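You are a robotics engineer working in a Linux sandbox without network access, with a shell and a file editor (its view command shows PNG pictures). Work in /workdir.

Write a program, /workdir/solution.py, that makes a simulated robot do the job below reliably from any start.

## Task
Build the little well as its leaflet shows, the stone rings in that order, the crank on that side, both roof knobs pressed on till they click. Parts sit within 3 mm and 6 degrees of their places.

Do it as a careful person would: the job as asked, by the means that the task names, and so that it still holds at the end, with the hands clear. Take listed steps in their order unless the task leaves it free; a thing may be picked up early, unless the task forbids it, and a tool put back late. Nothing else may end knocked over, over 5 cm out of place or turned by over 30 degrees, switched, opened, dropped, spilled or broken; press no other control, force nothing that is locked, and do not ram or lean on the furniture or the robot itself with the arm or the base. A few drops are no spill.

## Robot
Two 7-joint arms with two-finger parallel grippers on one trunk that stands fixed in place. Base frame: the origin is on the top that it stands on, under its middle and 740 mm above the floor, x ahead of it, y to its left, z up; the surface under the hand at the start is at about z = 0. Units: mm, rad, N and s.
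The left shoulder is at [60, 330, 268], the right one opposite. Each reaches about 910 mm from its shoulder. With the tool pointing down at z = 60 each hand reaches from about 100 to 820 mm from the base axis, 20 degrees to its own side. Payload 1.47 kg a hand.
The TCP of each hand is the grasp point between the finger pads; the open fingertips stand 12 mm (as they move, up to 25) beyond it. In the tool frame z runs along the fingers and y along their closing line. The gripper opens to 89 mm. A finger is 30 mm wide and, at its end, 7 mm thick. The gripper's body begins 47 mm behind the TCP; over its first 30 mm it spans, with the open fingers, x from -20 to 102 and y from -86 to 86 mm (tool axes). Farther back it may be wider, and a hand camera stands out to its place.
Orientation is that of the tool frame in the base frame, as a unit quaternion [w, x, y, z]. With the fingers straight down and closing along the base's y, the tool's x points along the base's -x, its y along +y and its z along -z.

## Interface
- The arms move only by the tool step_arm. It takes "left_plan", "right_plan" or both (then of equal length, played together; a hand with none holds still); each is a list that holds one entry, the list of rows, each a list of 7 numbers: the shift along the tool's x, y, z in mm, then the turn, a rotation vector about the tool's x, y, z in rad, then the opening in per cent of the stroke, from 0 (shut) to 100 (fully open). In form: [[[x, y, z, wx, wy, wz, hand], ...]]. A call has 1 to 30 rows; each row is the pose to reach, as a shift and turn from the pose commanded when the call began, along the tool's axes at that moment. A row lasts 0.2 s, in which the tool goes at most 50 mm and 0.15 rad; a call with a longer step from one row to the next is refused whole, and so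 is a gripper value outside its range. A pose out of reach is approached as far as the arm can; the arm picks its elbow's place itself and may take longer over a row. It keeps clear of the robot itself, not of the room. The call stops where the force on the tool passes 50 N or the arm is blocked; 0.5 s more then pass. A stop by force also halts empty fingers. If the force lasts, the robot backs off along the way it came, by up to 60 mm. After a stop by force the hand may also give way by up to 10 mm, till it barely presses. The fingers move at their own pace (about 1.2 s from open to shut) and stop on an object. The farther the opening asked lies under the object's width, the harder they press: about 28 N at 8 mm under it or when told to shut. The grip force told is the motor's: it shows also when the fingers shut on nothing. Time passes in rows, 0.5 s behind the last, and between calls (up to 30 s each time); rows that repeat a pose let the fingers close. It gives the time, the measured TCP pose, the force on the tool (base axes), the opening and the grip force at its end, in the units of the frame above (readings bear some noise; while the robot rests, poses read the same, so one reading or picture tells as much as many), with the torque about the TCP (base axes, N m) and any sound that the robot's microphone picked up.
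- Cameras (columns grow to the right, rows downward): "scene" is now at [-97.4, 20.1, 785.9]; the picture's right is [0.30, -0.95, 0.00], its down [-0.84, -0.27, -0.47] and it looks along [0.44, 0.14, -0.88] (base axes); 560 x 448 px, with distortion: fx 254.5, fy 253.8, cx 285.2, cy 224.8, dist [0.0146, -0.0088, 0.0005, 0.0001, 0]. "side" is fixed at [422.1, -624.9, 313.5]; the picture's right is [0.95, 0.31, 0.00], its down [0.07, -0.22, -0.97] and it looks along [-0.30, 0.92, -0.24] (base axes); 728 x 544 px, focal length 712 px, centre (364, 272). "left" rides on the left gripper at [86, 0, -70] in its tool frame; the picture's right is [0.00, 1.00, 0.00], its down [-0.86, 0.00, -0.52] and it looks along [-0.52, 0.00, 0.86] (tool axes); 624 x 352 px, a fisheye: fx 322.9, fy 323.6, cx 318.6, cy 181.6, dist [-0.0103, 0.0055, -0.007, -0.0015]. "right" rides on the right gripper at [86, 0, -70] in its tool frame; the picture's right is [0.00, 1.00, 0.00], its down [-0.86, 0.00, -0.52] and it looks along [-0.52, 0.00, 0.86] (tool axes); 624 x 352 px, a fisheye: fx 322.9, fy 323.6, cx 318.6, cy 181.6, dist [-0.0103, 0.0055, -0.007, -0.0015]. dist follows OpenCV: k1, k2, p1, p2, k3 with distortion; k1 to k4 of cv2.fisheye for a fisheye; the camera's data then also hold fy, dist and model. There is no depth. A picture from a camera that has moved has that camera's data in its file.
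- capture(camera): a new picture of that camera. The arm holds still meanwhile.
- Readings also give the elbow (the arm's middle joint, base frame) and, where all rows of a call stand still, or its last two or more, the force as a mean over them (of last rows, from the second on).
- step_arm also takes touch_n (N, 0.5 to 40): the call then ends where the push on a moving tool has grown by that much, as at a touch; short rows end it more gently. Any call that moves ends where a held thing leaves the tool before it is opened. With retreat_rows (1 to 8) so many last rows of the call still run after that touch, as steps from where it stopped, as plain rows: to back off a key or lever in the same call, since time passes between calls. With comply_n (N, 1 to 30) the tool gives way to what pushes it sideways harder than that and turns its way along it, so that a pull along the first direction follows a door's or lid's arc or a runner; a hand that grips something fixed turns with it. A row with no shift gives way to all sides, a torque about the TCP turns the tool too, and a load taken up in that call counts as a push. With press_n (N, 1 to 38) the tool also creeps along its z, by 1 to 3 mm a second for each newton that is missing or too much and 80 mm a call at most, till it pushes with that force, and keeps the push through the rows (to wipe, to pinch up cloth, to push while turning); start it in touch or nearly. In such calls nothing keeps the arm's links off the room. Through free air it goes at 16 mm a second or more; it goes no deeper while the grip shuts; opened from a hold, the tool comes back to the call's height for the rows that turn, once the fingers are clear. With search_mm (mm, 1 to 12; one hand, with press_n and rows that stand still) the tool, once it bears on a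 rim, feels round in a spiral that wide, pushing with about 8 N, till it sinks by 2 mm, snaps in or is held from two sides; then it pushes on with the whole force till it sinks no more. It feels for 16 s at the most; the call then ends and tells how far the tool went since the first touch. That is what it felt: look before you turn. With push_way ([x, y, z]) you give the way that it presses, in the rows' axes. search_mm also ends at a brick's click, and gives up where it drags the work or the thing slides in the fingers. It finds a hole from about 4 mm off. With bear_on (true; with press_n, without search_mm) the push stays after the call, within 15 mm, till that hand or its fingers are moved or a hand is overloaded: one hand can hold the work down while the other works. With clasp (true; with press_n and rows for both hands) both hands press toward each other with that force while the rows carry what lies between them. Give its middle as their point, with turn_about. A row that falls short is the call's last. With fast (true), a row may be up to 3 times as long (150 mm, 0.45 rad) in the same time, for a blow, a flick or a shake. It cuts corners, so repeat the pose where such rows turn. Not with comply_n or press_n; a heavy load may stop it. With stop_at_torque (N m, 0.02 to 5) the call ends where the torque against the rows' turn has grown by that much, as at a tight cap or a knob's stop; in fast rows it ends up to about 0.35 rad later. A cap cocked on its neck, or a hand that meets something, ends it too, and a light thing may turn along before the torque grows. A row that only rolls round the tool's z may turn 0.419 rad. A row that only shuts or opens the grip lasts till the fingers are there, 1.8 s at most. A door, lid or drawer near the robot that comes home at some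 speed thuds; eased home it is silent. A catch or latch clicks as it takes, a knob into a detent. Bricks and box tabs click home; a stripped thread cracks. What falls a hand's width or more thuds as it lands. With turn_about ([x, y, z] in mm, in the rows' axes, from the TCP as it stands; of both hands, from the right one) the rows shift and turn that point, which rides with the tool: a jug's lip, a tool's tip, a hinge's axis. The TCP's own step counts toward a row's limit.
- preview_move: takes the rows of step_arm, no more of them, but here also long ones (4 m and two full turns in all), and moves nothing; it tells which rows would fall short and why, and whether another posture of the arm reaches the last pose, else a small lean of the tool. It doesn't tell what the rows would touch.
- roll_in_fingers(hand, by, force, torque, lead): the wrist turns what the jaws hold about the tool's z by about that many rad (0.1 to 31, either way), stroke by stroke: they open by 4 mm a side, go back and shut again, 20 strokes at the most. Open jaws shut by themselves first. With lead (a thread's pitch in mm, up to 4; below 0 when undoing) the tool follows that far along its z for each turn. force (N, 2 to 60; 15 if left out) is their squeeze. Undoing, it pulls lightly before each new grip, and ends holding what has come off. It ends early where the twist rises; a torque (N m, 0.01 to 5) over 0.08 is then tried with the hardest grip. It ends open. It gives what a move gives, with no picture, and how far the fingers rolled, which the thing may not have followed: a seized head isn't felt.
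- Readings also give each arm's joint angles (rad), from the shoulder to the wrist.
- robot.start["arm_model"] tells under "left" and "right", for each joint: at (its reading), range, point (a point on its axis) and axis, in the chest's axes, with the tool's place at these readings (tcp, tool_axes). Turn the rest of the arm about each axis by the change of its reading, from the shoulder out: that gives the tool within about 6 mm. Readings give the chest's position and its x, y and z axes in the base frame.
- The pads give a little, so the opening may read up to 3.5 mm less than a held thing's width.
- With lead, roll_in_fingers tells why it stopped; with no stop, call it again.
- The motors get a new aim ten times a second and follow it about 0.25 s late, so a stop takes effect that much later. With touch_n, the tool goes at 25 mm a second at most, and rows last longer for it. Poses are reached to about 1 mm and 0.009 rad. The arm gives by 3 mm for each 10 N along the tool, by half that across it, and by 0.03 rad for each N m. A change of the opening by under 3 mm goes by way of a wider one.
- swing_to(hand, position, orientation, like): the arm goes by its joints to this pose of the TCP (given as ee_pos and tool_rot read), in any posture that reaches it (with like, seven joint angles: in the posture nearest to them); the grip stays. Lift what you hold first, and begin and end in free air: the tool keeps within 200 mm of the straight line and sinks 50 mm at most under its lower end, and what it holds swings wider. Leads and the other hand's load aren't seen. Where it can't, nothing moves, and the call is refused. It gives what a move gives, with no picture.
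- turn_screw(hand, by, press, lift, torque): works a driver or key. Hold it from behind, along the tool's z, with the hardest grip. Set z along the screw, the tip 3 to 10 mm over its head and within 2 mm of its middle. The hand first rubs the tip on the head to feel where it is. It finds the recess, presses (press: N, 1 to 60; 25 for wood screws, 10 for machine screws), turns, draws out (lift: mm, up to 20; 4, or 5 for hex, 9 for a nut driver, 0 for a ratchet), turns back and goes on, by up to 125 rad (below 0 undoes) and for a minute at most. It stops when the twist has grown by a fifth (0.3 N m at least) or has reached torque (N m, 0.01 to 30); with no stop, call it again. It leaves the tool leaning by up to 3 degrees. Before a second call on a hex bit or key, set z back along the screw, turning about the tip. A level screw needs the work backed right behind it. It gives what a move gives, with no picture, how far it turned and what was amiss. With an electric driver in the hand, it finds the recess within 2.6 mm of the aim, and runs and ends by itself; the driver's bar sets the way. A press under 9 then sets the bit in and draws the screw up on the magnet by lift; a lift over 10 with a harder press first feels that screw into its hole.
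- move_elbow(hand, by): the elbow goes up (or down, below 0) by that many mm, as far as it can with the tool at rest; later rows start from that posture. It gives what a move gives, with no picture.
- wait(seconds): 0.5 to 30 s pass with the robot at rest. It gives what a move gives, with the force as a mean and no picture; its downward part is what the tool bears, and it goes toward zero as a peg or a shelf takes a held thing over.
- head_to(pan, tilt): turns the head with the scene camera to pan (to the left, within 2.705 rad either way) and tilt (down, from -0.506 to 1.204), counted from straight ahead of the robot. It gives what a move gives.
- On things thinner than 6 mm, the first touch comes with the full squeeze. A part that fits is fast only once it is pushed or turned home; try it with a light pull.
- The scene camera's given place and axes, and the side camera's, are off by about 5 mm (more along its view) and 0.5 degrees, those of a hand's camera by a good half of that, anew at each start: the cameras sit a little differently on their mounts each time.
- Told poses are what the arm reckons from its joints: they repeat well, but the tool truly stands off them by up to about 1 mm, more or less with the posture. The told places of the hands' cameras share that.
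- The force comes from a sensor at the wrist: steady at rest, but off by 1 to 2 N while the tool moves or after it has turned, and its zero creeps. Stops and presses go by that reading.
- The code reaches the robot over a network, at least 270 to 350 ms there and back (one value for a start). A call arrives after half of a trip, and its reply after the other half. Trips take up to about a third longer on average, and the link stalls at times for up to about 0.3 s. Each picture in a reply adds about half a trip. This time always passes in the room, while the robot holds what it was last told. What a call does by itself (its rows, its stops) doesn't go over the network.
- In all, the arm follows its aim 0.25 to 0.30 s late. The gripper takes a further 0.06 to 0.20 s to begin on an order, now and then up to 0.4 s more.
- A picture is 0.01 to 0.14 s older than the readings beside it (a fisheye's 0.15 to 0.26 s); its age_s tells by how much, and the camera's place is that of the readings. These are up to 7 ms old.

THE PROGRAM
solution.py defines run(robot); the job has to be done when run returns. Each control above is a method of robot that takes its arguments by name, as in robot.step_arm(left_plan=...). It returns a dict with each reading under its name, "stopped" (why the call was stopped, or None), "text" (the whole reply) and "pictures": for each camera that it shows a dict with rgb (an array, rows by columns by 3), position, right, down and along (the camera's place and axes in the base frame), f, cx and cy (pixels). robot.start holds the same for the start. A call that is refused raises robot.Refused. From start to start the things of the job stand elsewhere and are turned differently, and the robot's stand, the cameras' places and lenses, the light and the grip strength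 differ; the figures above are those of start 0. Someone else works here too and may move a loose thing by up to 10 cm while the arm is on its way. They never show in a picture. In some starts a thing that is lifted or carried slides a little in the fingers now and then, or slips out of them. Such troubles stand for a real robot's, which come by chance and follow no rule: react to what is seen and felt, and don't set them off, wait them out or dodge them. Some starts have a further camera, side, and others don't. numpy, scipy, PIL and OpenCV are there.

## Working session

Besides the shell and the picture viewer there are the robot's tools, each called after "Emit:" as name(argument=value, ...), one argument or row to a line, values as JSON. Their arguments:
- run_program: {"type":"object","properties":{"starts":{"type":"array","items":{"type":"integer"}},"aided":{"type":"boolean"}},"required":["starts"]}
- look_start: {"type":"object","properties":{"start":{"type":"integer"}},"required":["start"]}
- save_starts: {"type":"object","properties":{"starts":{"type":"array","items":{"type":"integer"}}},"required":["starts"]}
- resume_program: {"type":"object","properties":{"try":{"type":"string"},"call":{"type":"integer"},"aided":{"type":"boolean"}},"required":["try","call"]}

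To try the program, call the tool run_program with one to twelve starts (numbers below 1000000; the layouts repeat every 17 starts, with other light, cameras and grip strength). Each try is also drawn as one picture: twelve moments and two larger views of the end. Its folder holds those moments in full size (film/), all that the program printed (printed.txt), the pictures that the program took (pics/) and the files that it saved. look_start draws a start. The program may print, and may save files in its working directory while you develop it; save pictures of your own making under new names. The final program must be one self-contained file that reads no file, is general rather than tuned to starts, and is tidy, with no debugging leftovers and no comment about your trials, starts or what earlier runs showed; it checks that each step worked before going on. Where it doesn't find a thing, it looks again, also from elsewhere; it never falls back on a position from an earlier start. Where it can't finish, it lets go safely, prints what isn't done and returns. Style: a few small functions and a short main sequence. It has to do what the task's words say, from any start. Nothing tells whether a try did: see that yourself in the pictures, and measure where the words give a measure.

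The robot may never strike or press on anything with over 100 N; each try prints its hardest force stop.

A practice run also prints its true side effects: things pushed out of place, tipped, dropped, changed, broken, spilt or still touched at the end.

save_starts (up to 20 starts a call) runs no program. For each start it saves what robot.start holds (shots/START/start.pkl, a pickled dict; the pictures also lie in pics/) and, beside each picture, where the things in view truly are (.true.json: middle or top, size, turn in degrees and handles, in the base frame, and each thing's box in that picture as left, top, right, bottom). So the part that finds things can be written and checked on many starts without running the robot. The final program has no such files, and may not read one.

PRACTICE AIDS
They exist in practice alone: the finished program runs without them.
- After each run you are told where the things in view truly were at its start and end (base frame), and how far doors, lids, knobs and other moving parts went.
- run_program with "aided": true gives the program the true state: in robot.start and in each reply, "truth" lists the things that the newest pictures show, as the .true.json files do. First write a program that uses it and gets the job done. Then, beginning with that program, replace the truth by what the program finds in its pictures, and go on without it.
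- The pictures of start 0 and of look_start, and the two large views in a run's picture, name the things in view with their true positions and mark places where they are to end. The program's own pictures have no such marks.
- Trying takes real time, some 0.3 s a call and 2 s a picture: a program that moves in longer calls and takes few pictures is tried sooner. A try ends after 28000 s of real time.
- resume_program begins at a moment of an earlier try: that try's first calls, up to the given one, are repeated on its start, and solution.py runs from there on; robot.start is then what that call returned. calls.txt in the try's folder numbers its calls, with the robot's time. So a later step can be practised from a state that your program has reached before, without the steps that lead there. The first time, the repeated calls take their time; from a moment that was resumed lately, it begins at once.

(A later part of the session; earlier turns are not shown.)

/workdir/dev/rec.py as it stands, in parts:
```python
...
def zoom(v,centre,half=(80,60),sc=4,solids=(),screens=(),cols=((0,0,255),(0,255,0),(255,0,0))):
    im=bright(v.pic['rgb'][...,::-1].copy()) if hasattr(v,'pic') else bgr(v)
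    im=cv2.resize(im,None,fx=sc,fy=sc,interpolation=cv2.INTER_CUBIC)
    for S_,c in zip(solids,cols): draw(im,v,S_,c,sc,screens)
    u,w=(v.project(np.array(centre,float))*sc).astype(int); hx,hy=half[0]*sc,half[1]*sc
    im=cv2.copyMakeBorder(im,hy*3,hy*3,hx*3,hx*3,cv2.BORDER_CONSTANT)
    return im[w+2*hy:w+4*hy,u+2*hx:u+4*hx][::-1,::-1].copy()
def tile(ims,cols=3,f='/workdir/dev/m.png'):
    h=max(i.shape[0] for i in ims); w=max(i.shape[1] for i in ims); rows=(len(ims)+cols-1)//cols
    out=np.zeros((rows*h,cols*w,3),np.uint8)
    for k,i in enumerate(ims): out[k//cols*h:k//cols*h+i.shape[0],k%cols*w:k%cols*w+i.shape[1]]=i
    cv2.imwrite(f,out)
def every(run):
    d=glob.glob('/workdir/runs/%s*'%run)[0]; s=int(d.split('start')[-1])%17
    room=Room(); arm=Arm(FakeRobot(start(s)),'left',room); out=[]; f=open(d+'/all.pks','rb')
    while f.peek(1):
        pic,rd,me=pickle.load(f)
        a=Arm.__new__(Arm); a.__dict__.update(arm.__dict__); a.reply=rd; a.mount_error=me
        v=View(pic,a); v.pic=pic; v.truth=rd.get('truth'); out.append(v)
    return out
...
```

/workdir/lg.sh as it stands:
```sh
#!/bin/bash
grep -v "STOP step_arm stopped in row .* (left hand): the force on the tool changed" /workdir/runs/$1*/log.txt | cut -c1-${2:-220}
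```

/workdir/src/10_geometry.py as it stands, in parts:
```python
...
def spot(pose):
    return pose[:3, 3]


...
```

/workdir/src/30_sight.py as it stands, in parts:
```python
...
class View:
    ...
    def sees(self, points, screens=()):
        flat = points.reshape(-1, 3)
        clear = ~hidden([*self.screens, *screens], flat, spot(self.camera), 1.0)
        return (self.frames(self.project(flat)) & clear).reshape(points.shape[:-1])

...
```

Emit:
run_program(
  starts=[34,35,37,38,39,40,41,42,44,45,48,49],
  aided=true,
)

```text
start 34: the program ran to its end; ended at 752 s after 387 calls; force stops 0; side effects: none; picture: runs/022_start34/film.png
truly, at the start (base frame, mm): grey stone ring middle [373.0, -25.0, 6.0], turned 173.0 degrees; cream stone ring middle [77.0, 188.0, 6.0], turned -173.0 degrees; grey stone ring middle [67.0, 102.0, 6.0], turned -135.0 degrees; red stone ring middle [233.0, -111.0, 6.0], turned 172.0 degrees; well post middle [196.0, 310.0, 84.0], turned 178.0 degrees; well post middle [256.0, 308.0, 84.0], turned 178.0 degrees; windlass middle [357.0, 243.0, 6.0], turned -116.0 degrees; tie beam middle [433.0, 152.0, 5.0], turned 91.0 degrees; well roof middle [273.0, 395.0, 18.0], turned 168.0 degrees; toy pail middle [178.0, -6.0, 17.0], turned -168.0 degrees; roof knob middle [114.0, -41.0, 9.0], turned 174.0 degrees; roof knob middle [392.0, 130.0, 9.0], turned 166.0 degrees; burner cap middle [406.0, -235.0, 7.0], turned 90.0 degrees; well leaflet middle [574.0, 80.0, 133.0], turned -93.0 degrees; pan support middle [251.0, -275.0, 25.0], turned 92.0 degrees; burner crown middle [406.0, -325.0, 11.0], turned -20.0 degrees
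truly, at the end (base frame, mm): grey stone ring middle [245.0, 150.0, 20.0], turned -154.0 degrees; cream stone ring middle [245.0, 151.0, 32.0], turned 112.0 degrees; grey stone ring middle [245.0, 150.0, 44.0], turned -105.0 degrees; red stone ring middle [245.0, 150.0, 56.0], turned -129.0 degrees; well post middle [144.0, 236.0, 12.0], turned 121.0 degrees; well post middle [250.0, 98.0, 93.0], turned -90.0 degrees; windlass middle [357.0, 243.0, 6.0], turned -116.0 degrees; tie beam middle [433.0, 152.0, 5.0], turned 91.0 degrees; well roof middle [273.0, 395.0, 18.0], turned 168.0 degrees; toy pail middle [204.0, 194.0, 31.0], turned -95.0 degrees; roof knob middle [114.0, -41.0, 9.0], turned 174.0 degrees; roof knob middle [392.0, 130.0, 9.0], turned 166.0 degrees; post block middle [226.0, 302.0, 12.0], turned 88.0 degrees; well base middle [236.0, 150.0, 30.0], turned -90.0 degrees; gas ring middle [296.0, -490.0, 42.0], turned -90.0 degrees; well leaflet middle [574.0, 80.0, 133.0], turned -93.0 degrees
Trying anew: touched something on the way to the grey ring
Trying anew: the cream ring slipped out of the fingers
Trying anew: the post slipped out of the fingers
Trying anew: the post didn't stay put
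Trying anew: the post didn't stay put
Trying anew: the post didn't stay put
Trying anew: the post didn't stay put
Not done: gave up on the post; left to fit: post, windlass, beam, roof, knob, knob

start 35: the program ran to its end; ended at 678 s after 365 calls; force stops 0; side effects: none; picture: runs/022_start35/film.png
truly, at the start (base frame, mm): grey stone ring middle [269.0, 329.0, 6.0], turned 140.0 degrees; cream stone ring middle [81.0, 432.0, 6.0], turned -8.0 degrees; grey stone ring middle [398.0, 460.0, 6.0], turned -7.0 degrees; red stone ring middle [126.0, 646.0, 6.0], turned -107.0 degrees; well post middle [271.0, 723.0, 84.0], turned 176.0 degrees; well post middle [331.0, 719.0, 84.0], turned 176.0 degrees; windlass middle [429.0, 578.0, 6.0], turned -62.0 degrees; tie beam middle [257.0, 842.0, 5.0], turned 13.0 degrees; well roof middle [419.0, 812.0, 18.0], turned 8.0 degrees; toy pail middle [384.0, 322.0, 17.0], turned -105.0 degrees; roof knob middle [431.0, 704.0, 9.0], turned 125.0 degrees; roof knob middle [500.0, 475.0, 9.0], turned 139.0 degrees; gas ring leaflet middle [630.0, -40.0, 133.0], turned -90.0 degrees; burner crown middle [456.0, 125.0, 11.0], turned -20.0 degrees; gas ring middle [346.0, -40.0, 42.0], turned -90.0 degrees; burner cap middle [456.0, 215.0, 7.0], turned 90.0 degrees
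truly, at the end (base frame, mm): grey stone ring middle [295.0, 600.0, 44.0], turned 151.0 degrees; cream stone ring middle [294.0, 599.0, 32.0], turned 37.0 degrees; grey stone ring middle [295.0, 601.0, 20.0], turned -22.0 degrees; red stone ring middle [295.0, 600.0, 56.0], turned -137.0 degrees; well post middle [299.0, 652.0, 92.0], turned -90.0 degrees; well post middle [299.0, 548.0, 92.0], turned -90.0 degrees; windlass middle [300.0, 589.0, 94.0], turned -90.0 degrees; tie beam middle [307.0, 600.0, 131.0], turned -90.0 degrees; well roof middle [306.0, 600.0, 146.0], turned 90.0 degrees; toy pail middle [254.0, 645.0, 31.0], turned 24.0 degrees; roof knob middle [306.0, 652.0, 173.0], turned 125.0 degrees; roof knob middle [306.0, 548.0, 173.0], turned 170.0 degrees; well base middle [286.0, 600.0, 30.0], turned -90.0 degrees; post block middle [301.0, 715.0, 12.0], turned 86.0 degrees; tall peg middle [370.0, -443.0, 62.0], turned 90.0 degrees; tall peg middle [282.0, -443.0, 62.0], turned 90.0 degrees
Trying anew: touched something on the way to the grey ring

start 37: the program ran to its end; ended at 463 s after 251 calls; force stops 0; side effects: none; picture: runs/022_start37/film.png
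truly, at the start (base frame, mm): grey stone ring middle [278.0, -135.0, 6.0], turned -48.0 degrees; cream stone ring middle [263.0, -24.0, 6.0], turned 38.0 degrees; grey stone ring middle [103.0, 43.0, 6.0], turned 83.0 degrees; red stone ring middle [116.0, -133.0, 6.0], turned -90.0 degrees; well post middle [200.0, 332.0, 84.0], turned 173.0 degrees; well post middle [260.0, 325.0, 84.0], turned 173.0 degrees; windlass middle [380.0, 72.0, 6.0], turned -77.0 degrees; tie beam middle [181.0, 399.0, 5.0], turned 0.0 degrees; well roof middle [391.0, 324.0, 18.0], turned -102.0 degrees; toy pail middle [425.0, -41.0, 17.0], turned -54.0 degrees; roof knob middle [126.0, 121.0, 9.0], turned -34.0 degrees; roof knob middle [475.0, -133.0, 9.0], turned -55.0 degrees; well leaflet middle [568.0, 146.0, 133.0], turned -87.0 degrees; burner cap middle [406.0, -235.0, 7.0], turned 90.0 degrees; burner crown middle [406.0, -325.0, 11.0], turned -20.0 degrees; pan support middle [251.0, -275.0, 25.0], turned 92.0 degrees
truly, at the end (base frame, mm): grey stone ring middle [244.0, 150.0, 20.0], turned -3.0 degrees; cream stone ring middle [244.0, 150.0, 32.0], turned 68.0 degrees; grey stone ring middle [245.0, 150.0, 44.0], turned 112.0 degrees; red stone ring middle [244.0, 150.0, 56.0], turned -30.0 degrees; well post middle [246.0, 202.0, 92.0], turned -90.0 degrees; well post middle [246.0, 98.0, 92.0], turned -90.0 degrees; windlass middle [246.0, 139.0, 94.0], turned -90.0 degrees; tie beam middle [219.0, 366.0, 5.0], turned 8.0 degrees; well roof middle [391.0, 324.0, 18.0], turned -102.0 degrees; toy pail middle [204.0, 195.0, 31.0], turned 85.0 degrees; roof knob middle [126.0, 121.0, 9.0], turned -34.0 degrees; roof knob middle [475.0, -133.0, 9.0], turned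 -55.0 degrees; post block middle [229.0, 323.0, 12.0], turned 83.0 degrees; well base middle [236.0, 150.0, 30.0], turned -90.0 degrees; gas ring middle [296.0, -490.0, 42.0], turned -90.0 degrees; burner crown middle [406.0, -325.0, 11.0], turned -20.0 degrees
Trying anew: the beam isn't between the fingers
Trying anew: found no clear way
Trying anew: found no clear way
Trying anew: found no clear way
Trying anew: found no clear way
Not done: gave up on the beam; left to fit: beam, roof, knob, knob

start 38: the program ran to its end; ended at 750 s after 399 calls; force stops 0; side effects: none; picture: runs/022_start38/film.png
truly, at the start (base frame, mm): grey stone ring middle [260.0, 63.0, 6.0], turned -99.0 degrees; cream stone ring middle [136.0, 224.0, 6.0], turned 173.0 degrees; grey stone ring middle [458.0, -31.0, 6.0], turned 145.0 degrees; red stone ring middle [361.0, -31.0, 6.0], turned 111.0 degrees; well post middle [181.0, 345.0, 84.0], turned 164.0 degrees; well post middle [239.0, 328.0, 84.0], turned 164.0 degrees; windlass middle [434.0, 107.0, 6.0], turned -103.0 degrees; tie beam middle [425.0, 290.0, 5.0], turned 11.0 degrees; well roof middle [413.0, 441.0, 18.0], turned 149.0 degrees; toy pail middle [141.0, -9.0, 17.0], turned 71.0 degrees; roof knob middle [463.0, -114.0, 9.0], turned -179.0 degrees; roof knob middle [166.0, 78.0, 9.0], turned -96.0 degrees; well leaflet middle [618.0, 203.0, 133.0], turned -92.0 degrees; burner cap middle [456.0, -185.0, 7.0], turned 90.0 degrees; burner crown middle [456.0, -275.0, 11.0], turned -20.0 degrees; pan support middle [301.0, -225.0, 25.0], turned 92.0 degrees
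truly, at the end (base frame, mm): grey stone ring middle [295.0, 200.0, 20.0], turned -69.0 degrees; cream stone ring middle [294.0, 199.0, 32.0], turned -112.0 degrees; grey stone ring middle [294.0, 200.0, 44.0], turned 159.0 degrees; red stone ring middle [294.0, 200.0, 56.0], turned 133.0 degrees; well post middle [299.0, 252.0, 92.0], turned -90.0 degrees; well post middle [300.0, 148.0, 92.0], turned -90.0 degrees; windlass middle [300.0, 189.0, 94.0], turned -90.0 degrees; tie beam middle [307.0, 199.0, 131.0], turned -90.0 degrees; well roof middle [306.0, 200.0, 146.0], turned 90.0 degrees; toy pail middle [255.0, 245.0, 31.0], turned 84.0 degrees; roof knob middle [306.0, 252.0, 173.0], turned -150.0 degrees; roof knob middle [306.0, 148.0, 173.0], turned -66.0 degrees; well base middle [286.0, 200.0, 30.0], turned -90.0 degrees; post block middle [208.0, 330.0, 12.0], turned 74.0 degrees; gas ring middle [346.0, -440.0, 42.0], turned -90.0 degrees; well leaflet middle [618.0, 203.0, 133.0], turned -92.0 degrees
Trying anew: the red ring isn't between the fingers

start 39: the program ran to its end; ended at 176 s after 70 calls; force stops 0; side effects: none; picture: runs/022_start39/film.png
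truly, at the start (base frame, mm): grey stone ring middle [491.0, -50.0, 6.0], turned 48.0 degrees; cream stone ring middle [161.0, 348.0, 6.0], turned 8.0 degrees; grey stone ring middle [423.0, 337.0, 6.0], turned 42.0 degrees; red stone ring middle [187.0, 40.0, 6.0], turned -28.0 degrees; well post middle [271.0, 352.0, 84.0], turned -171.0 degrees; well post middle [331.0, 361.0, 84.0], turned -171.0 degrees; windlass middle [437.0, 114.0, 6.0], turned -90.0 degrees; tie beam middle [380.0, 218.0, 5.0], turned 87.0 degrees; well roof middle [371.0, 461.0, 18.0], turned -29.0 degrees; toy pail middle [290.0, 56.0, 17.0], turned -83.0 degrees; roof knob middle [330.0, 63.0, 9.0], turned 178.0 degrees; roof knob middle [344.0, 10.0, 9.0], turned 54.0 degrees; well leaflet middle [592.0, 288.0, 133.0], turned -86.0 degrees; burner cap middle [456.0, -185.0, 7.0], turned 90.0 degrees; post block middle [302.0, 350.0, 12.0], turned 99.0 degrees; burner crown middle [456.0, -275.0, 11.0], turned -20.0 degrees
truly, at the end (base frame, mm): grey stone ring middle [491.0, -50.0, 6.0], turned 48.0 degrees; cream stone ring middle [161.0, 348.0, 6.0], turned 8.0 degrees; grey stone ring middle [294.0, 200.0, 20.0], turned 12.0 degrees; red stone ring middle [187.0, 40.0, 6.0], turned -28.0 degrees; well post middle [271.0, 352.0, 84.0], turned -171.0 degrees; well post middle [331.0, 361.0, 84.0], turned -171.0 degrees; windlass middle [437.0, 114.0, 6.0], turned -90.0 degrees; tie beam middle [380.0, 218.0, 5.0], turned 87.0 degrees; well roof middle [371.0, 461.0, 18.0], turned -29.0 degrees; toy pail middle [290.0, 56.0, 17.0], turned -83.0 degrees; roof knob middle [330.0, 63.0, 9.0], turned 178.0 degrees; roof knob middle [344.0, 10.0, 9.0], turned 54.0 degrees; post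 block middle [302.0, 350.0, 12.0], turned 99.0 degrees; well base middle [286.0, 200.0, 30.0], turned -90.0 degrees; gas ring middle [346.0, -440.0, 42.0], turned -90.0 degrees; pan support middle [301.0, -225.0, 25.0], turned 92.0 degrees
Trying anew: the robot refused a move: it found no way there; nothing moved
Trying anew: the robot refused a move: it found no way there; nothing moved
Trying anew: the robot refused a move: it found no way there; nothing moved
Trying anew: the robot refused a move: it found no way there; nothing moved
Trying anew: the robot refused a move: it found no way there; nothing moved
Not done: gave up on the cream ring; left to fit: cream ring, grey ring, red ring, pail, post, post, windlass, beam, roof, knob, knob

start 40: the program ran to its end; ended at 893 s after 482 calls; force stops 0; side effects: none; picture: runs/022_start40/film.png
truly, at the start (base frame, mm): grey stone ring middle [194.0, -45.0, 6.0], turned 20.0 degrees; cream stone ring middle [122.0, 42.0, 6.0], turned 27.0 degrees; grey stone ring middle [310.0, -25.0, 6.0], turned 81.0 degrees; red stone ring middle [328.0, -111.0, 6.0], turned -36.0 degrees; well post middle [202.0, 336.0, 84.0], turned -174.0 degrees; well post middle [262.0, 342.0, 84.0], turned -174.0 degrees; windlass middle [435.0, 150.0, 6.0], turned -80.0 degrees; tie beam middle [363.0, 171.0, 5.0], turned -73.0 degrees; well roof middle [381.0, 331.0, 18.0], turned -96.0 degrees; toy pail middle [198.0, -112.0, 17.0], turned 94.0 degrees; roof knob middle [66.0, -102.0, 9.0], turned 84.0 degrees; roof knob middle [452.0, -90.0, 9.0], turned 109.0 degrees; well leaflet middle [581.0, 141.0, 133.0], turned -92.0 degrees; burner cap middle [406.0, -235.0, 7.0], turned 90.0 degrees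; well base middle [236.0, 150.0, 30.0], turned -90.0 degrees; pan support middle [251.0, -275.0, 25.0], turned 92.0 degrees
truly, at the end (base frame, mm): grey stone ring middle [245.0, 150.0, 44.0], turned 79.0 degrees; cream stone ring middle [244.0, 151.0, 32.0], turned 60.0 degrees; grey stone ring middle [245.0, 150.0, 20.0], turned 111.0 degrees; red stone ring middle [245.0, 150.0, 56.0], turned 10.0 degrees; well post middle [250.0, 202.0, 92.0], turned -90.0 degrees; well post middle [250.0, 98.0, 92.0], turned -90.0 degrees; windlass middle [250.0, 138.0, 94.0], turned -90.0 degrees; tie beam middle [257.0, 150.0, 131.0], turned -90.0 degrees; well roof middle [257.0, 149.0, 146.0], turned -90.0 degrees; toy pail middle [204.0, 195.0, 31.0], turned 25.0 degrees; roof knob middle [251.0, 109.0, 173.0], turned 131.0 degrees; roof knob middle [256.0, 202.0, 173.0], turned 48.0 degrees; well base middle [236.0, 150.0, 30.0], turned -90.0 degrees; post block middle [233.0, 333.0, 12.0], turned 96.0 degrees; gas ring middle [296.0, -490.0, 42.0], turned -90.0 degrees; burner crown middle [406.0, -325.0, 11.0], turned -20.0 degrees
Trying anew: the cream ring isn't between the fingers
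Trying anew: the knob doesn't sit right
Trying anew: the knob didn't stay put
Trying anew: found no clear way
Trying anew: found no clear way
Trying anew: found no clear way
Not done: gave up on the knob; left to fit: knob

start 41: the program ran to its end; ended at 646 s after 375 calls; force stops 0; side effects: none; picture: runs/022_start41/film.png
truly, at the start (base frame, mm): grey stone ring middle [290.0, -53.0, 6.0], turned 5.0 degrees; cream stone ring middle [97.0, 123.0, 6.0], turned -33.0 degrees; grey stone ring middle [338.0, 138.0, 6.0], turned -91.0 degrees; red stone ring middle [120.0, -113.0, 6.0], turned 173.0 degrees; well post middle [177.0, 277.0, 84.0], turned -179.0 degrees; well post middle [237.0, 278.0, 84.0], turned -179.0 degrees; windlass middle [396.0, 144.0, 6.0], turned -90.0 degrees; tie beam middle [447.0, 160.0, 5.0], turned 88.0 degrees; well roof middle [267.0, 383.0, 18.0], turned 20.0 degrees; toy pail middle [436.0, -53.0, 17.0], turned 63.0 degrees; roof knob middle [337.0, 31.0, 9.0], turned -166.0 degrees; roof knob middle [378.0, -16.0, 9.0], turned 145.0 degrees; burner cap middle [406.0, -235.0, 7.0], turned 90.0 degrees; well leaflet middle [580.0, 150.0, 133.0], turned -90.0 degrees; burner crown middle [406.0, -325.0, 11.0], turned -20.0 degrees; pan support middle [251.0, -275.0, 25.0], turned 92.0 degrees
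truly, at the end (base frame, mm): grey stone ring middle [245.0, 151.0, 20.0], turned 49.0 degrees; cream stone ring middle [243.0, 150.0, 32.0], turned -32.0 degrees; grey stone ring middle [244.0, 149.0, 44.0], turned -90.0 degrees; red stone ring middle [244.0, 149.0, 56.0], turned -127.0 degrees; well post middle [250.0, 202.0, 92.0], turned -90.0 degrees; well post middle [250.0, 98.0, 92.0], turned -90.0 degrees; windlass middle [250.0, 139.0, 94.0], turned -90.0 degrees; tie beam middle [257.0, 150.0, 131.0], turned 90.0 degrees; well roof middle [256.0, 149.0, 146.0], turned -89.0 degrees; toy pail middle [204.0, 195.0, 31.0], turned -143.0 degrees; roof knob middle [256.0, 98.0, 173.0], turned -151.0 degrees; roof knob middle [256.0, 202.0, 173.0], turned -111.0 degrees; well base middle [236.0, 150.0, 30.0], turned -90.0 degrees; post block middle [207.0, 271.0, 12.0], turned 91.0 degrees; gas ring middle [296.0, -490.0, 42.0], turned -90.0 degrees; well leaflet middle [580.0, 150.0, 133.0], turned -90.0 degrees

start 42: the program ran to its end; ended at 703 s after 392 calls; force stops 0; side effects: none; picture: runs/022_start42/film.png
truly, at the start (base frame, mm): grey stone ring middle [406.0, 0.0, 6.0], turned 177.0 degrees; cream stone ring middle [209.0, 71.0, 6.0], turned -123.0 degrees; grey stone ring middle [437.0, -86.0, 6.0], turned -93.0 degrees; red stone ring middle [128.0, 48.0, 6.0], turned -176.0 degrees; well post middle [330.0, 346.0, 84.0], turned 178.0 degrees; well post middle [390.0, 344.0, 84.0], turned 178.0 degrees; windlass middle [453.0, 248.0, 6.0], turned -97.0 degrees; tie beam middle [391.0, 185.0, 5.0], turned 93.0 degrees; well roof middle [274.0, 450.0, 18.0], turned -9.0 degrees; toy pail middle [299.0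, 17.0, 17.0], turned -119.0 degrees; roof knob middle [380.0, -70.0, 9.0], turned -13.0 degrees; roof knob middle [352.0, 71.0, 9.0], turned -70.0 degrees; well leaflet middle [625.0, 156.0, 133.0], turned -91.0 degrees; burner cap middle [456.0, -185.0, 7.0], turned 90.0 degrees; post block middle [360.0, 339.0, 12.0], turned 88.0 degrees; well base middle [286.0, 200.0, 30.0], turned -90.0 degrees
truly, at the end (base frame, mm): grey stone ring middle [295.0, 200.0, 20.0], turned -167.0 degrees; cream stone ring middle [295.0, 200.0, 32.0], turned -93.0 degrees; grey stone ring middle [295.0, 200.0, 44.0], turned -62.0 degrees; red stone ring middle [295.0, 200.0, 56.0], turned -130.0 degrees; well post middle [300.0, 252.0, 92.0], turned -90.0 degrees; well post middle [300.0, 148.0, 92.0], turned -90.0 degrees; windlass middle [299.0, 189.0, 94.0], turned -90.0 degrees; tie beam middle [307.0, 200.0, 131.0], turned 90.0 degrees; well roof middle [306.0, 200.0, 146.0], turned -90.0 degrees; toy pail middle [254.0, 244.0, 31.0], turned 86.0 degrees; roof knob middle [306.0, 252.0, 173.0], turned 32.0 degrees; roof knob middle [306.0, 148.0, 173.0], turned -54.0 degrees; well base middle [286.0, 200.0, 30.0], turned -90.0 degrees; post block middle [360.0, 339.0, 12.0], turned 88.0 degrees; gas ring middle [346.0, -440.0, 42.0], turned -90.0 degrees; well leaflet middle [625.0, 156.0, 133.0], turned -91.0 degrees
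Trying anew: the knob isn't between the fingers

start 44: the program ran to its end; ended at 693 s after 380 calls; force stops 0; side effects: none; picture: runs/022_start44/film.png
truly, at the start (base frame, mm): grey stone ring middle [465.0, 11.0, 6.0], turned -56.0 degrees; cream stone ring middle [120.0, 94.0, 6.0], turned -15.0 degrees; grey stone ring middle [276.0, 40.0, 6.0], turned -65.0 degrees; red stone ring middle [329.0, -62.0, 6.0], turned -82.0 degrees; well post middle [196.0, 372.0, 84.0], turned -177.0 degrees; well post middle [256.0, 375.0, 84.0], turned -177.0 degrees; windlass middle [449.0, 208.0, 6.0], turned -89.0 degrees; tie beam middle [502.0, 178.0, 5.0], turned -86.0 degrees; well roof middle [358.0, 382.0, 18.0], turned 86.0 degrees; toy pail middle [411.0, 104.0, 17.0], turned -141.0 degrees; roof knob middle [196.0, -12.0, 9.0], turned 93.0 degrees; roof knob middle [385.0, 284.0, 9.0], turned -148.0 degrees; burner cap middle [456.0, -185.0, 7.0], turned 90.0 degrees; pan support middle [301.0, -225.0, 25.0], turned 92.0 degrees; well leaflet middle [630.0, 200.0, 133.0], turned -90.0 degrees; burner crown middle [456.0, -275.0, 11.0], turned -20.0 degrees
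truly, at the end (base frame, mm): grey stone ring middle [295.0, 199.0, 20.0], turned 5.0 degrees; cream stone ring middle [295.0, 200.0, 32.0], turned 45.0 degrees; grey stone ring middle [296.0, 200.0, 44.0], turned -31.0 degrees; red stone ring middle [295.0, 200.0, 56.0], turned -53.0 degrees; well post middle [299.0, 252.0, 92.0], turned -90.0 degrees; well post middle [300.0, 148.0, 92.0], turned -90.0 degrees; windlass middle [300.0, 188.0, 94.0], turned -90.0 degrees; tie beam middle [306.0, 200.0, 131.0], turned -90.0 degrees; well roof middle [306.0, 200.0, 146.0], turned 90.0 degrees; toy pail middle [255.0, 244.0, 31.0], turned -94.0 degrees; roof knob middle [306.0, 253.0, 173.0], turned 138.0 degrees; roof knob middle [306.0, 148.0, 173.0], turned 137.0 degrees; well base middle [286.0, 200.0, 30.0], turned -90.0 degrees; post block middle [226.0, 368.0, 12.0], turned 93.0 degrees; gas ring middle [346.0, -440.0, 42.0], turned -90.0 degrees; well leaflet middle [630.0, 200.0, 133.0], turned -90.0 degrees
Trying anew: the grey ring slipped out of the fingers

start 45: the program ran to its end; ended at 736 s after 400 calls; force stops 0; side effects: none; picture: runs/022_start45/film.png
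truly, at the start (base frame, mm): grey stone ring middle [359.0, -66.0, 6.0], turned -22.0 degrees; cream stone ring middle [160.0, 195.0, 6.0], turned -56.0 degrees; grey stone ring middle [335.0, 54.0, 6.0], turned 84.0 degrees; red stone ring middle [38.0, 93.0, 6.0], turned -11.0 degrees; well post middle [237.0, 330.0, 84.0], turned -176.0 degrees; well post middle [297.0, 334.0, 84.0], turned -176.0 degrees; windlass middle [432.0, 212.0, 6.0], turned -60.0 degrees; tie beam middle [436.0, 310.0, 5.0], turned 176.0 degrees; well roof middle [222.0, 428.0, 18.0], turned -17.0 degrees; toy pail middle [242.0, 15.0, 17.0], turned -59.0 degrees; roof knob middle [191.0, 98.0, 9.0], turned 128.0 degrees; roof knob middle [401.0, 18.0, 9.0], turned -67.0 degrees; post block middle [267.0, 326.0, 12.0], turned 94.0 degrees; well base middle [286.0, 200.0, 30.0], turned -90.0 degrees; burner cap middle [456.0, -185.0, 7.0], turned 90.0 degrees; pan support middle [301.0, -225.0, 25.0], turned 92.0 degrees
truly, at the end (base frame, mm): grey stone ring middle [294.0, 200.0, 20.0], turned 38.0 degrees; cream stone ring middle [293.0, 199.0, 32.0], turned 62.0 degrees; grey stone ring middle [294.0, 200.0, 44.0], turned 101.0 degrees; red stone ring middle [295.0, 199.0, 56.0], turned 49.0 degrees; well post middle [300.0, 252.0, 92.0], turned -90.0 degrees; well post middle [299.0, 148.0, 92.0], turned -90.0 degrees; windlass middle [299.0, 189.0, 94.0], turned -90.0 degrees; tie beam middle [307.0, 199.0, 131.0], turned 90.0 degrees; well roof middle [306.0, 199.0, 146.0], turned -90.0 degrees; toy pail middle [254.0, 244.0, 31.0], turned -173.0 degrees; roof knob middle [306.0, 148.0, 173.0], turned 142.0 degrees; roof knob middle [306.0, 252.0, 173.0], turned -22.0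 degrees; well base middle [286.0, 200.0, 30.0], turned -90.0 degrees; post block middle [267.0, 326.0, 12.0], turned 94.0 degrees; gas ring middle [346.0, -440.0, 42.0], turned -90.0 degrees; well leaflet middle [638.0, 188.0, 133.0], turned -89.0 degrees
Trying anew: the cream ring isn't between the fingers
Trying anew: the roof slipped out of the fingers

start 48: the program ran to its end; ended at 706 s after 408 calls; force stops 0; side effects: none; picture: runs/022_start48/film.png
truly, at the start (base frame, mm): grey stone ring middle [465.0, 32.0, 6.0], turned -82.0 degrees; cream stone ring middle [137.0, 255.0, 6.0], turned -91.0 degrees; grey stone ring middle [130.0, 29.0, 6.0], turned -55.0 degrees; red stone ring middle [244.0, 93.0, 6.0], turned -176.0 degrees; well post middle [207.0, 385.0, 84.0], turned -149.0 degrees; well post middle [259.0, 416.0, 84.0], turned -149.0 degrees; windlass middle [466.0, 278.0, 6.0], turned -85.0 degrees; tie beam middle [480.0, 494.0, 5.0], turned 73.0 degrees; well roof middle [378.0, 485.0, 18.0], turned -100.0 degrees; toy pail middle [406.0, 90.0, 17.0], turned 100.0 degrees; roof knob middle [278.0, -7.0, 9.0], turned 48.0 degrees; roof knob middle [410.0, 194.0, 9.0], turned 89.0 degrees; burner cap middle [456.0, -135.0, 7.0], turned 90.0 degrees; well leaflet middle [631.0, 231.0, 133.0], turned -91.0 degrees; burner crown middle [456.0, -225.0, 11.0], turned -20.0 degrees; post block middle [236.0, 395.0, 12.0], turned 121.0 degrees
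truly, at the end (base frame, mm): grey stone ring middle [295.0, 251.0, 20.0], turned -38.0 degrees; cream stone ring middle [294.0, 250.0, 32.0], turned -142.0 degrees; grey stone ring middle [295.0, 250.0, 44.0], turned 4.0 degrees; red stone ring middle [295.0, 250.0, 56.0], turned -148.0 degrees; well post middle [299.0, 302.0, 92.0], turned -90.0 degrees; well post middle [300.0, 198.0, 92.0], turned -90.0 degrees; windlass middle [300.0, 239.0, 94.0], turned -90.0 degrees; tie beam middle [307.0, 249.0, 131.0], turned 90.0 degrees; well roof middle [306.0, 249.0, 146.0], turned -90.0 degrees; toy pail middle [255.0, 294.0, 31.0], turned 176.0 degrees; roof knob middle [306.0, 302.0, 173.0], turned 93.0 degrees; roof knob middle [306.0, 198.0, 173.0], turned 89.0 degrees; well base middle [286.0, 250.0, 30.0], turned -90.0 degrees; post block middle [236.0, 395.0, 12.0], turned 121.0 degrees; gas ring middle [346.0, -390.0, 42.0], turned -90.0 degrees; well leaflet middle [631.0, 231.0, 133.0], turned -91.0 degrees
Trying anew: the roof slipped out of the fingers

start 49: the program ran to its end; ended at 993 s after 565 calls; force stops 0; side effects: none; picture: runs/022_start49/film.png
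truly, at the start (base frame, mm): grey stone ring middle [270.0, -13.0, 6.0], turned -81.0 degrees; cream stone ring middle [343.0, 54.0, 6.0], turned -93.0 degrees; grey stone ring middle [127.0, 45.0, 6.0], turned -46.0 degrees; red stone ring middle [139.0, 147.0, 6.0], turned -90.0 degrees; well post middle [274.0, 363.0, 84.0], turned -172.0 degrees; well post middle [333.0, 372.0, 84.0], turned -172.0 degrees; windlass middle [411.0, 226.0, 6.0], turned -118.0 degrees; tie beam middle [491.0, 205.0, 5.0], turned 90.0 degrees; well roof middle [511.0, 467.0, 18.0], turned 20.0 degrees; toy pail middle [282.0, 79.0, 17.0], turned -19.0 degrees; roof knob middle [163.0, 320.0, 9.0], turned 5.0 degrees; roof knob middle [138.0, -18.0, 9.0], turned -150.0 degrees; post block middle [304.0, 361.0, 12.0], turned 98.0 degrees; well leaflet middle [622.0, 172.0, 133.0], turned -91.0 degrees; burner cap middle [456.0, -185.0, 7.0], turned 90.0 degrees; burner crown middle [456.0, -275.0, 11.0], turned -20.0 degrees
truly, at the end (base frame, mm): grey stone ring middle [294.0, 200.0, 20.0], turned -22.0 degrees; cream stone ring middle [294.0, 201.0, 32.0], turned -109.0 degrees; grey stone ring middle [295.0, 200.0, 44.0], turned -1.0 degrees; red stone ring middle [293.0, 201.0, 56.0], turned -60.0 degrees; well post middle [306.0, 154.0, 93.0], turned -180.0 degrees; well post middle [312.0, 252.0, 93.0], turned 90.0 degrees; windlass middle [301.0, 188.0, 68.0], turned -90.0 degrees; tie beam middle [491.0, 205.0, 5.0], turned 90.0 degrees; well roof middle [511.0, 467.0, 18.0], turned 20.0 degrees; toy pail middle [255.0, 245.0, 31.0], turned -95.0 degrees; roof knob middle [163.0, 320.0, 9.0], turned 5.0 degrees; roof knob middle [138.0, -18.0, 9.0], turned -150.0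 degrees; well base middle [286.0, 200.0, 30.0], turned -90.0 degrees; pan support middle [301.0, -225.0, 25.0], turned 92.0 degrees; gas ring middle [346.0, -440.0, 42.0], turned -90.0 degrees; burner crown middle [456.0, -275.0, 11.0], turned -20.0 degrees
Trying anew: a move was stopped: stopped in row 3 (left hand): the arm was blocked (forearm on something outside); the commanded pose is now the measured one
Trying anew: the windlass didn't go in
Trying anew: the windlass doesn't sit right
Trying anew: didn't find the windlass
Trying anew: didn't find the windlass
Trying anew: didn't find the windlass
Not done: gave up on the windlass; left to fit: windlass, beam, roof, knob, knob
```

```bash
cd /workdir
for s in 34 44 45 48; do echo "=== $s"; ./lg.sh 022_start$s 200 | grep -B4 -A6 "slipped" | grep -v "^--" ; done; grep -h "SLID" runs/022*/log.txt
```

```text
=== 34
look cream ring 0.45 [-0.92  0.56  0.  ] other 0.45 1.08
between 0.42 1.00 [0.3  0.67 0.01] hold [-25.07  25.07  87.44]
shut 53.60
  STOP swing_to stopped (left hand): the held thing left the tool; the commanded pose is now the measured one opening 0.00
TROUBLE the cream ring slipped out of the fingers 193.30 [167.8 164.  125.6]
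find cream ring 0 0.00 None
find cream ring 1 0.41 [113.28 175.22   0.     0.     0.     0.  ]
look cream ring 0.32 [ 0.42 -0.51  0.  ] other 0.32 0.66
between 0.40 1.00 [-0.18  0.28 -0.  ] hold [ -25.07  -14.47 -117.94]
shut 53.60
    truth-mine in tool [-2.61 -0.08  1.67] yaw  tilt 0
== STEP 6 post clock 417.00 cpu 95.55 call 208
look post 0.35 [ 0.22  0.43 -0.1 ] other 0.20 60.21
between 0.48 0.76 [ 0.9  -0.63 -0.45] hold [ -24.79   -0.41 -176.41]
shut 12.00
TROUBLE the post slipped out of the fingers 439.30 [256.1 197.  193.9]
  STOP step_arm stopped in row 1 (left hand): the held thing left the tool; the commanded pose is now the measured one opening 0.00
find post 0 0.00 None
find post 1 0.08 [276.3  276.01   0.     0.     0.   176.63]
find post 2 0.08 [282.97 265.95   0.     0.     0.    -6.71]
hunch post 3 0.13 [196.13 259.48   0.     0.     0.   -79.71]
find post 3 0.09 [210.13 268.33   0.     0.     0.   -72.75]
=== 44
look grey ring 0.65 [-0.57 -0.09  0.  ] other 0.65 0.58
between 0.55 1.00 [0.14 0.05 0.01] hold [ -0.   0. -30.]
shut 53.10
  STOP step_arm stopped in row 5 (left hand): the held thing left the tool; the commanded pose is now the measured one opening 0.00
TROUBLE the grey ring slipped out of the fingers 196.60 [274.9  37.4  95.5]
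find grey ring 0 0.00 None
find grey ring 1 0.63 [276.18  38.28   0.     0.     0.     0.  ]
look grey ring 0.62 [-0.79  0.42  0.  ] other 0.62 0.89
between 0.52 1.00 [-0.19  0.41  0.  ] hold [ 0.  0. 30.]
shut 52.50
    truth-mine in tool [-0.7  -0.5   0.66] yaw  tilt 0
=== 45
== STEP 9 roof clock 559.70 cpu 137.04 call 292
look roof 0.46 [-0.48 -0.67 -0.42] other 0.46 1.14
between 0.48 0.91 [0.09 0.11 0.12] hold [ -33.98   -5.03 -159.87]
shut 14.00
TROUBLE the roof slipped out of the fingers 576.80 [222.7 426.3 129.6]
  STOP step_arm stopped in row 1 (left hand): the held thing left the tool; the commanded pose is now the measured one opening 0.00
find roof 0 0.00 None
find roof 1 0.54 [230.55 421.56   0.     0.     0.   165.65]
look roof 0.44 [ 0.06 -0.24 -0.01] other 0.44 0.27
between 0.66 0.58 [0.08 0.04 0.09] hold [-3.01 23.87 14.15]
shut 14.00
=== 48
== STEP 9 roof clock 531.80 cpu 94.44 call 300
look roof 0.62 [-0.31  0.84 -0.53] other 0.62 1.50
between 0.64 0.84 [ 0.29 -0.11  0.19] hold [ -0.     0.   -79.24]
shut 14.10
TROUBLE the roof slipped out of the fingers 548.70 [377.4 483.2 125.5]
  STOP step_arm stopped in row 1 (left hand): the held thing left the tool; the commanded pose is now the measured one opening 0.00
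find roof 0 0.00 None
find roof 1 0.67 [380.19 484.82   0.     0.     0.    76.84]
look roof 0.60 [-0.38 -0.3   0.01] other 0.60 0.49
between 0.64 0.68 [ 0.1  -0.13 -0.04] hold [-14.39  11.42 102.39]
shut 14.10
hold firm 0.35 [-1.41 -1.29 -0.63] slid 0.56 [-2.67  0.07 -0.1 ] SLID
```

```bash
cd /workdir/dev; cat > v13.py <<'E'
from rec import *
V=every('022_start34')
k0=[k for k,v in enumerate(V) if v.arm.reply['clock']>439][0]
for v in V[k0:k0+2]:
    print([(t['name'],t['centre'],t['yaw'],t['tilt'],t['foot_top_z']) for t in v.truth if 'post' in t['name']])
W=[v for v in V[k0:] if v.sees(np.array([[144,236,12.]]))[0]]; W.sort(key=lambda v:norm(spot(v.camera)-(144,236,12)))
tile([zoom(v,(160,220,12),(150,100),2) for v in W[:2]+W[-2:]],2)
E
python3 v13.py; cd ..; ./lg.sh 022_start49 200 | sed -n '1,14p;/STEP 5/,/STEP 8/p' | grep -v truth | head -70
```

```text
[('well post', [144.0, 236.0, 12.0], 121.0, 90, [0.0, 25.0]), ('well post', [250.0, 98.0, 93.0], -90.0, 0, [14.0, 171.0]), ('post block', [226.0, 302.0, 12.0], 88.0, 0, [0.0, 23.0])]
[('well post', [144.0, 236.0, 12.0], 121.0, 90, [0.0, 25.0]), ('well post', [250.0, 98.0, 93.0], -90.0, 0, [14.0, 171.0]), ('post block', [226.0, 302.0, 12.0], 88.0, 0, [0.0, 23.0])]
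hunch block 0 0.21 [307.44 362.     0.     0.     0.     8.85]
find block 0 0.00 None
find block 1 0.38 [308.11 359.69   0.     0.     0.     7.59]
find roof 0 0.42 [511.51 466.8    0.     0.     0.    19.96]
find beam 0 0.47 [490.12 204.76   0.     0.     0.    89.84]
find windlass 0 0.36 [ 410.49  238.46    0.     -0.     -0.   -118.8 ]
find red ring 0 0.46 [137.69 147.34   0.     0.     0.     0.  ]
find cream ring 0 0.40 [341.59  53.36   0.     0.     0.     0.  ]
find grey ring 0 0.47 [269.18 -13.69   0.     0.     0.     0.  ]
find grey ring 0 0.41 [125.5   46.16   0.     0.     0.     0.  ]
find knob 0 0.41 [163.48 319.91   0.     0.     0.     0.  ]
find knob 0 0.41 [137.59 -18.37   0.     0.     0.     0.  ]
find pail 0 0.26 [279.69  79.12   0.     0.     0.    -4.22]
rings [-0.    0.02  0.    0.13] [-0.13 -0.07 -0.09 -1.  ]
== STEP 5 post clock 307.10 cpu 76.58 call 151
look post 0.40 [-0.24  0.33 -0.42] other 0.44 0.70
between 0.36 0.81 [ 0.23 -0.78  0.23] hold [-0.    0.   -8.09]
shut 12.20
hold firm 0.37 [ 0.91  0.3  -0.14] slid 0.35 [ 0.31 -7.18  2.1 ] 
base 0.63 0.63 [ 0.09  0.4   0.02 -0.03]
insert [0. 0.] short 0.41 of 18 foot [ 0.57 -0.19]
base 0.59 1.17 [ 0.04  0.   -0.01 -0.06]
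check 0.39 1.78 [-0.37  0.45 -0.3   0.   -0.24  1.02]
== STEP 6 post clock 360.30 cpu 81.68 call 177
look post 0.30 [0.31 1.03 1.04] other 0.30 1.56
between 0.44 0.80 [-0.63  0.65  2.29] hold [ -0.    -0.   -99.13]
shut 12.20
hold firm 0.39 [0.35 0.1  0.14] slid 0.41 [0.24 0.29 0.16] 
base 0.62 0.57 [-0.39 -0.63  0.14  0.04]
insert [0. 0.] short -0.52 of 18 foot [ 0.06 -0.09]
  TEXT the left forearm leant on something, up to 30 N
  STOP step_arm stopped in row 3 (left hand): the arm was blocked (forearm on something outside); the commanded pose is now the measured one opening 25.80
TROUBLE a move was stopped: stopped in row 3 (left hand): the arm was blocked (forearm on something outside); the commanded pose is now the measured one 396.60 [305.4 321.9 203.5]
  TEXT the left forearm leant on something, up to 9 N
  TEXT the left forearm leant on something, up to 22 N
  TEXT the left forearm leant on something, up to 21 N
  TEXT the left forearm leant on something, up to 19 N
look post 0.33 [ 0.93  0.62 -0.05] other 0.17 62.99
between 0.52 0.62 [-1.77 -0.12 -0.24] hold [  0.11  -0.31 -89.59]
shut 12.20
hold firm 0.50 [-1.25  1.36  0.5 ] slid 0.41 [-1.02  5.38  0.93] 
base 0.62 0.44 [0.44 0.54 0.04 0.12]
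insert [0. 0.] short -0.28 of 18 foot [ 1. -0.]
base 0.46 0.79 [-0.11 -0.12 -0.38 -0.17]
  post 0.43 0.89 [51.06 16.65]
check 0.40 1.76 [-0.6   0.91 -0.5   0.1  -0.02 -0.46]
== STEP 7 windlass clock 436.20 cpu 87.54 call 225
look windlass 0.45 [-0.18  0.14  0.1 ] other 0.45 0.29
between 0.41 1.00 [ 0.08 -0.3   0.01] hold [ -0.    0.  -61.3]
shut 15.20
hold firm 0.51 [-0.85  1.23 -0.31] slid 0.54 [-1.22  0.91 -0.61] 
hold firm 0.54 [0.15 0.1  0.15] slid 0.58 [-0.24  1.08 -0.16] 
base 0.49 0.97 [ 0.11  0.3  -0.17  0.04]
  post 0.46 1.75 [51.11 21.35]
  post 0.37 1.76 [-52.58  20.56]
insert [0. 0.] short -4.11 of 9 foot [0.34 0.14]
hold firm 0.43 [0.35 0.32 0.67] slid 0.44 [-0.15  1.28 -0.07] 
insert [0. 0.] short -3.57 of 9 foot [0.1  0.05]
hold firm 0.45 [-0.15 -0.42  0.12] slid 0.46 [-0.12  0.68 -0.54] 
insert [0.9 0. ] short -3.91 of 9 foot [-0.02 -0.19]
hold firm 0.44 [ 0.13 -0.05 -0.51] slid 0.45 [-0.16  0.64 -0.8 ] 
insert [-0.9  0. ] short -4.24 of 9 foot [0.51 0.49]
hold firm 0.44 [-0.02  0.17 -0.12] slid 0.43 [-0.74  1.03 -0.5 ] 
insert [0.  0.9] short -3.97 of 9 foot [-0.14 -0.47]
hold firm 0.46 [-0.11 -0.1  -0.05] slid 0.46 [-0.28  0.33 -0.16] 
insert [ 0.  -0.9] short -4.04 of 9 foot [0.59 0.34]
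hold firm 0.46 [-0.88  0.33 -0.24] slid 0.46 [-0.83 -0.2  -0.21] 
insert [1.8 0. ] short -4.06 of 9 foot [-0.32 -0.06]
hold firm 0.47 [ 0.77 -0.41 -0.  ] slid 0.46 [ 0.54  0.44 -0.12] 
insert [-1.8  0. ] short -4.36 of 9 foot [0.2  0.16]
```

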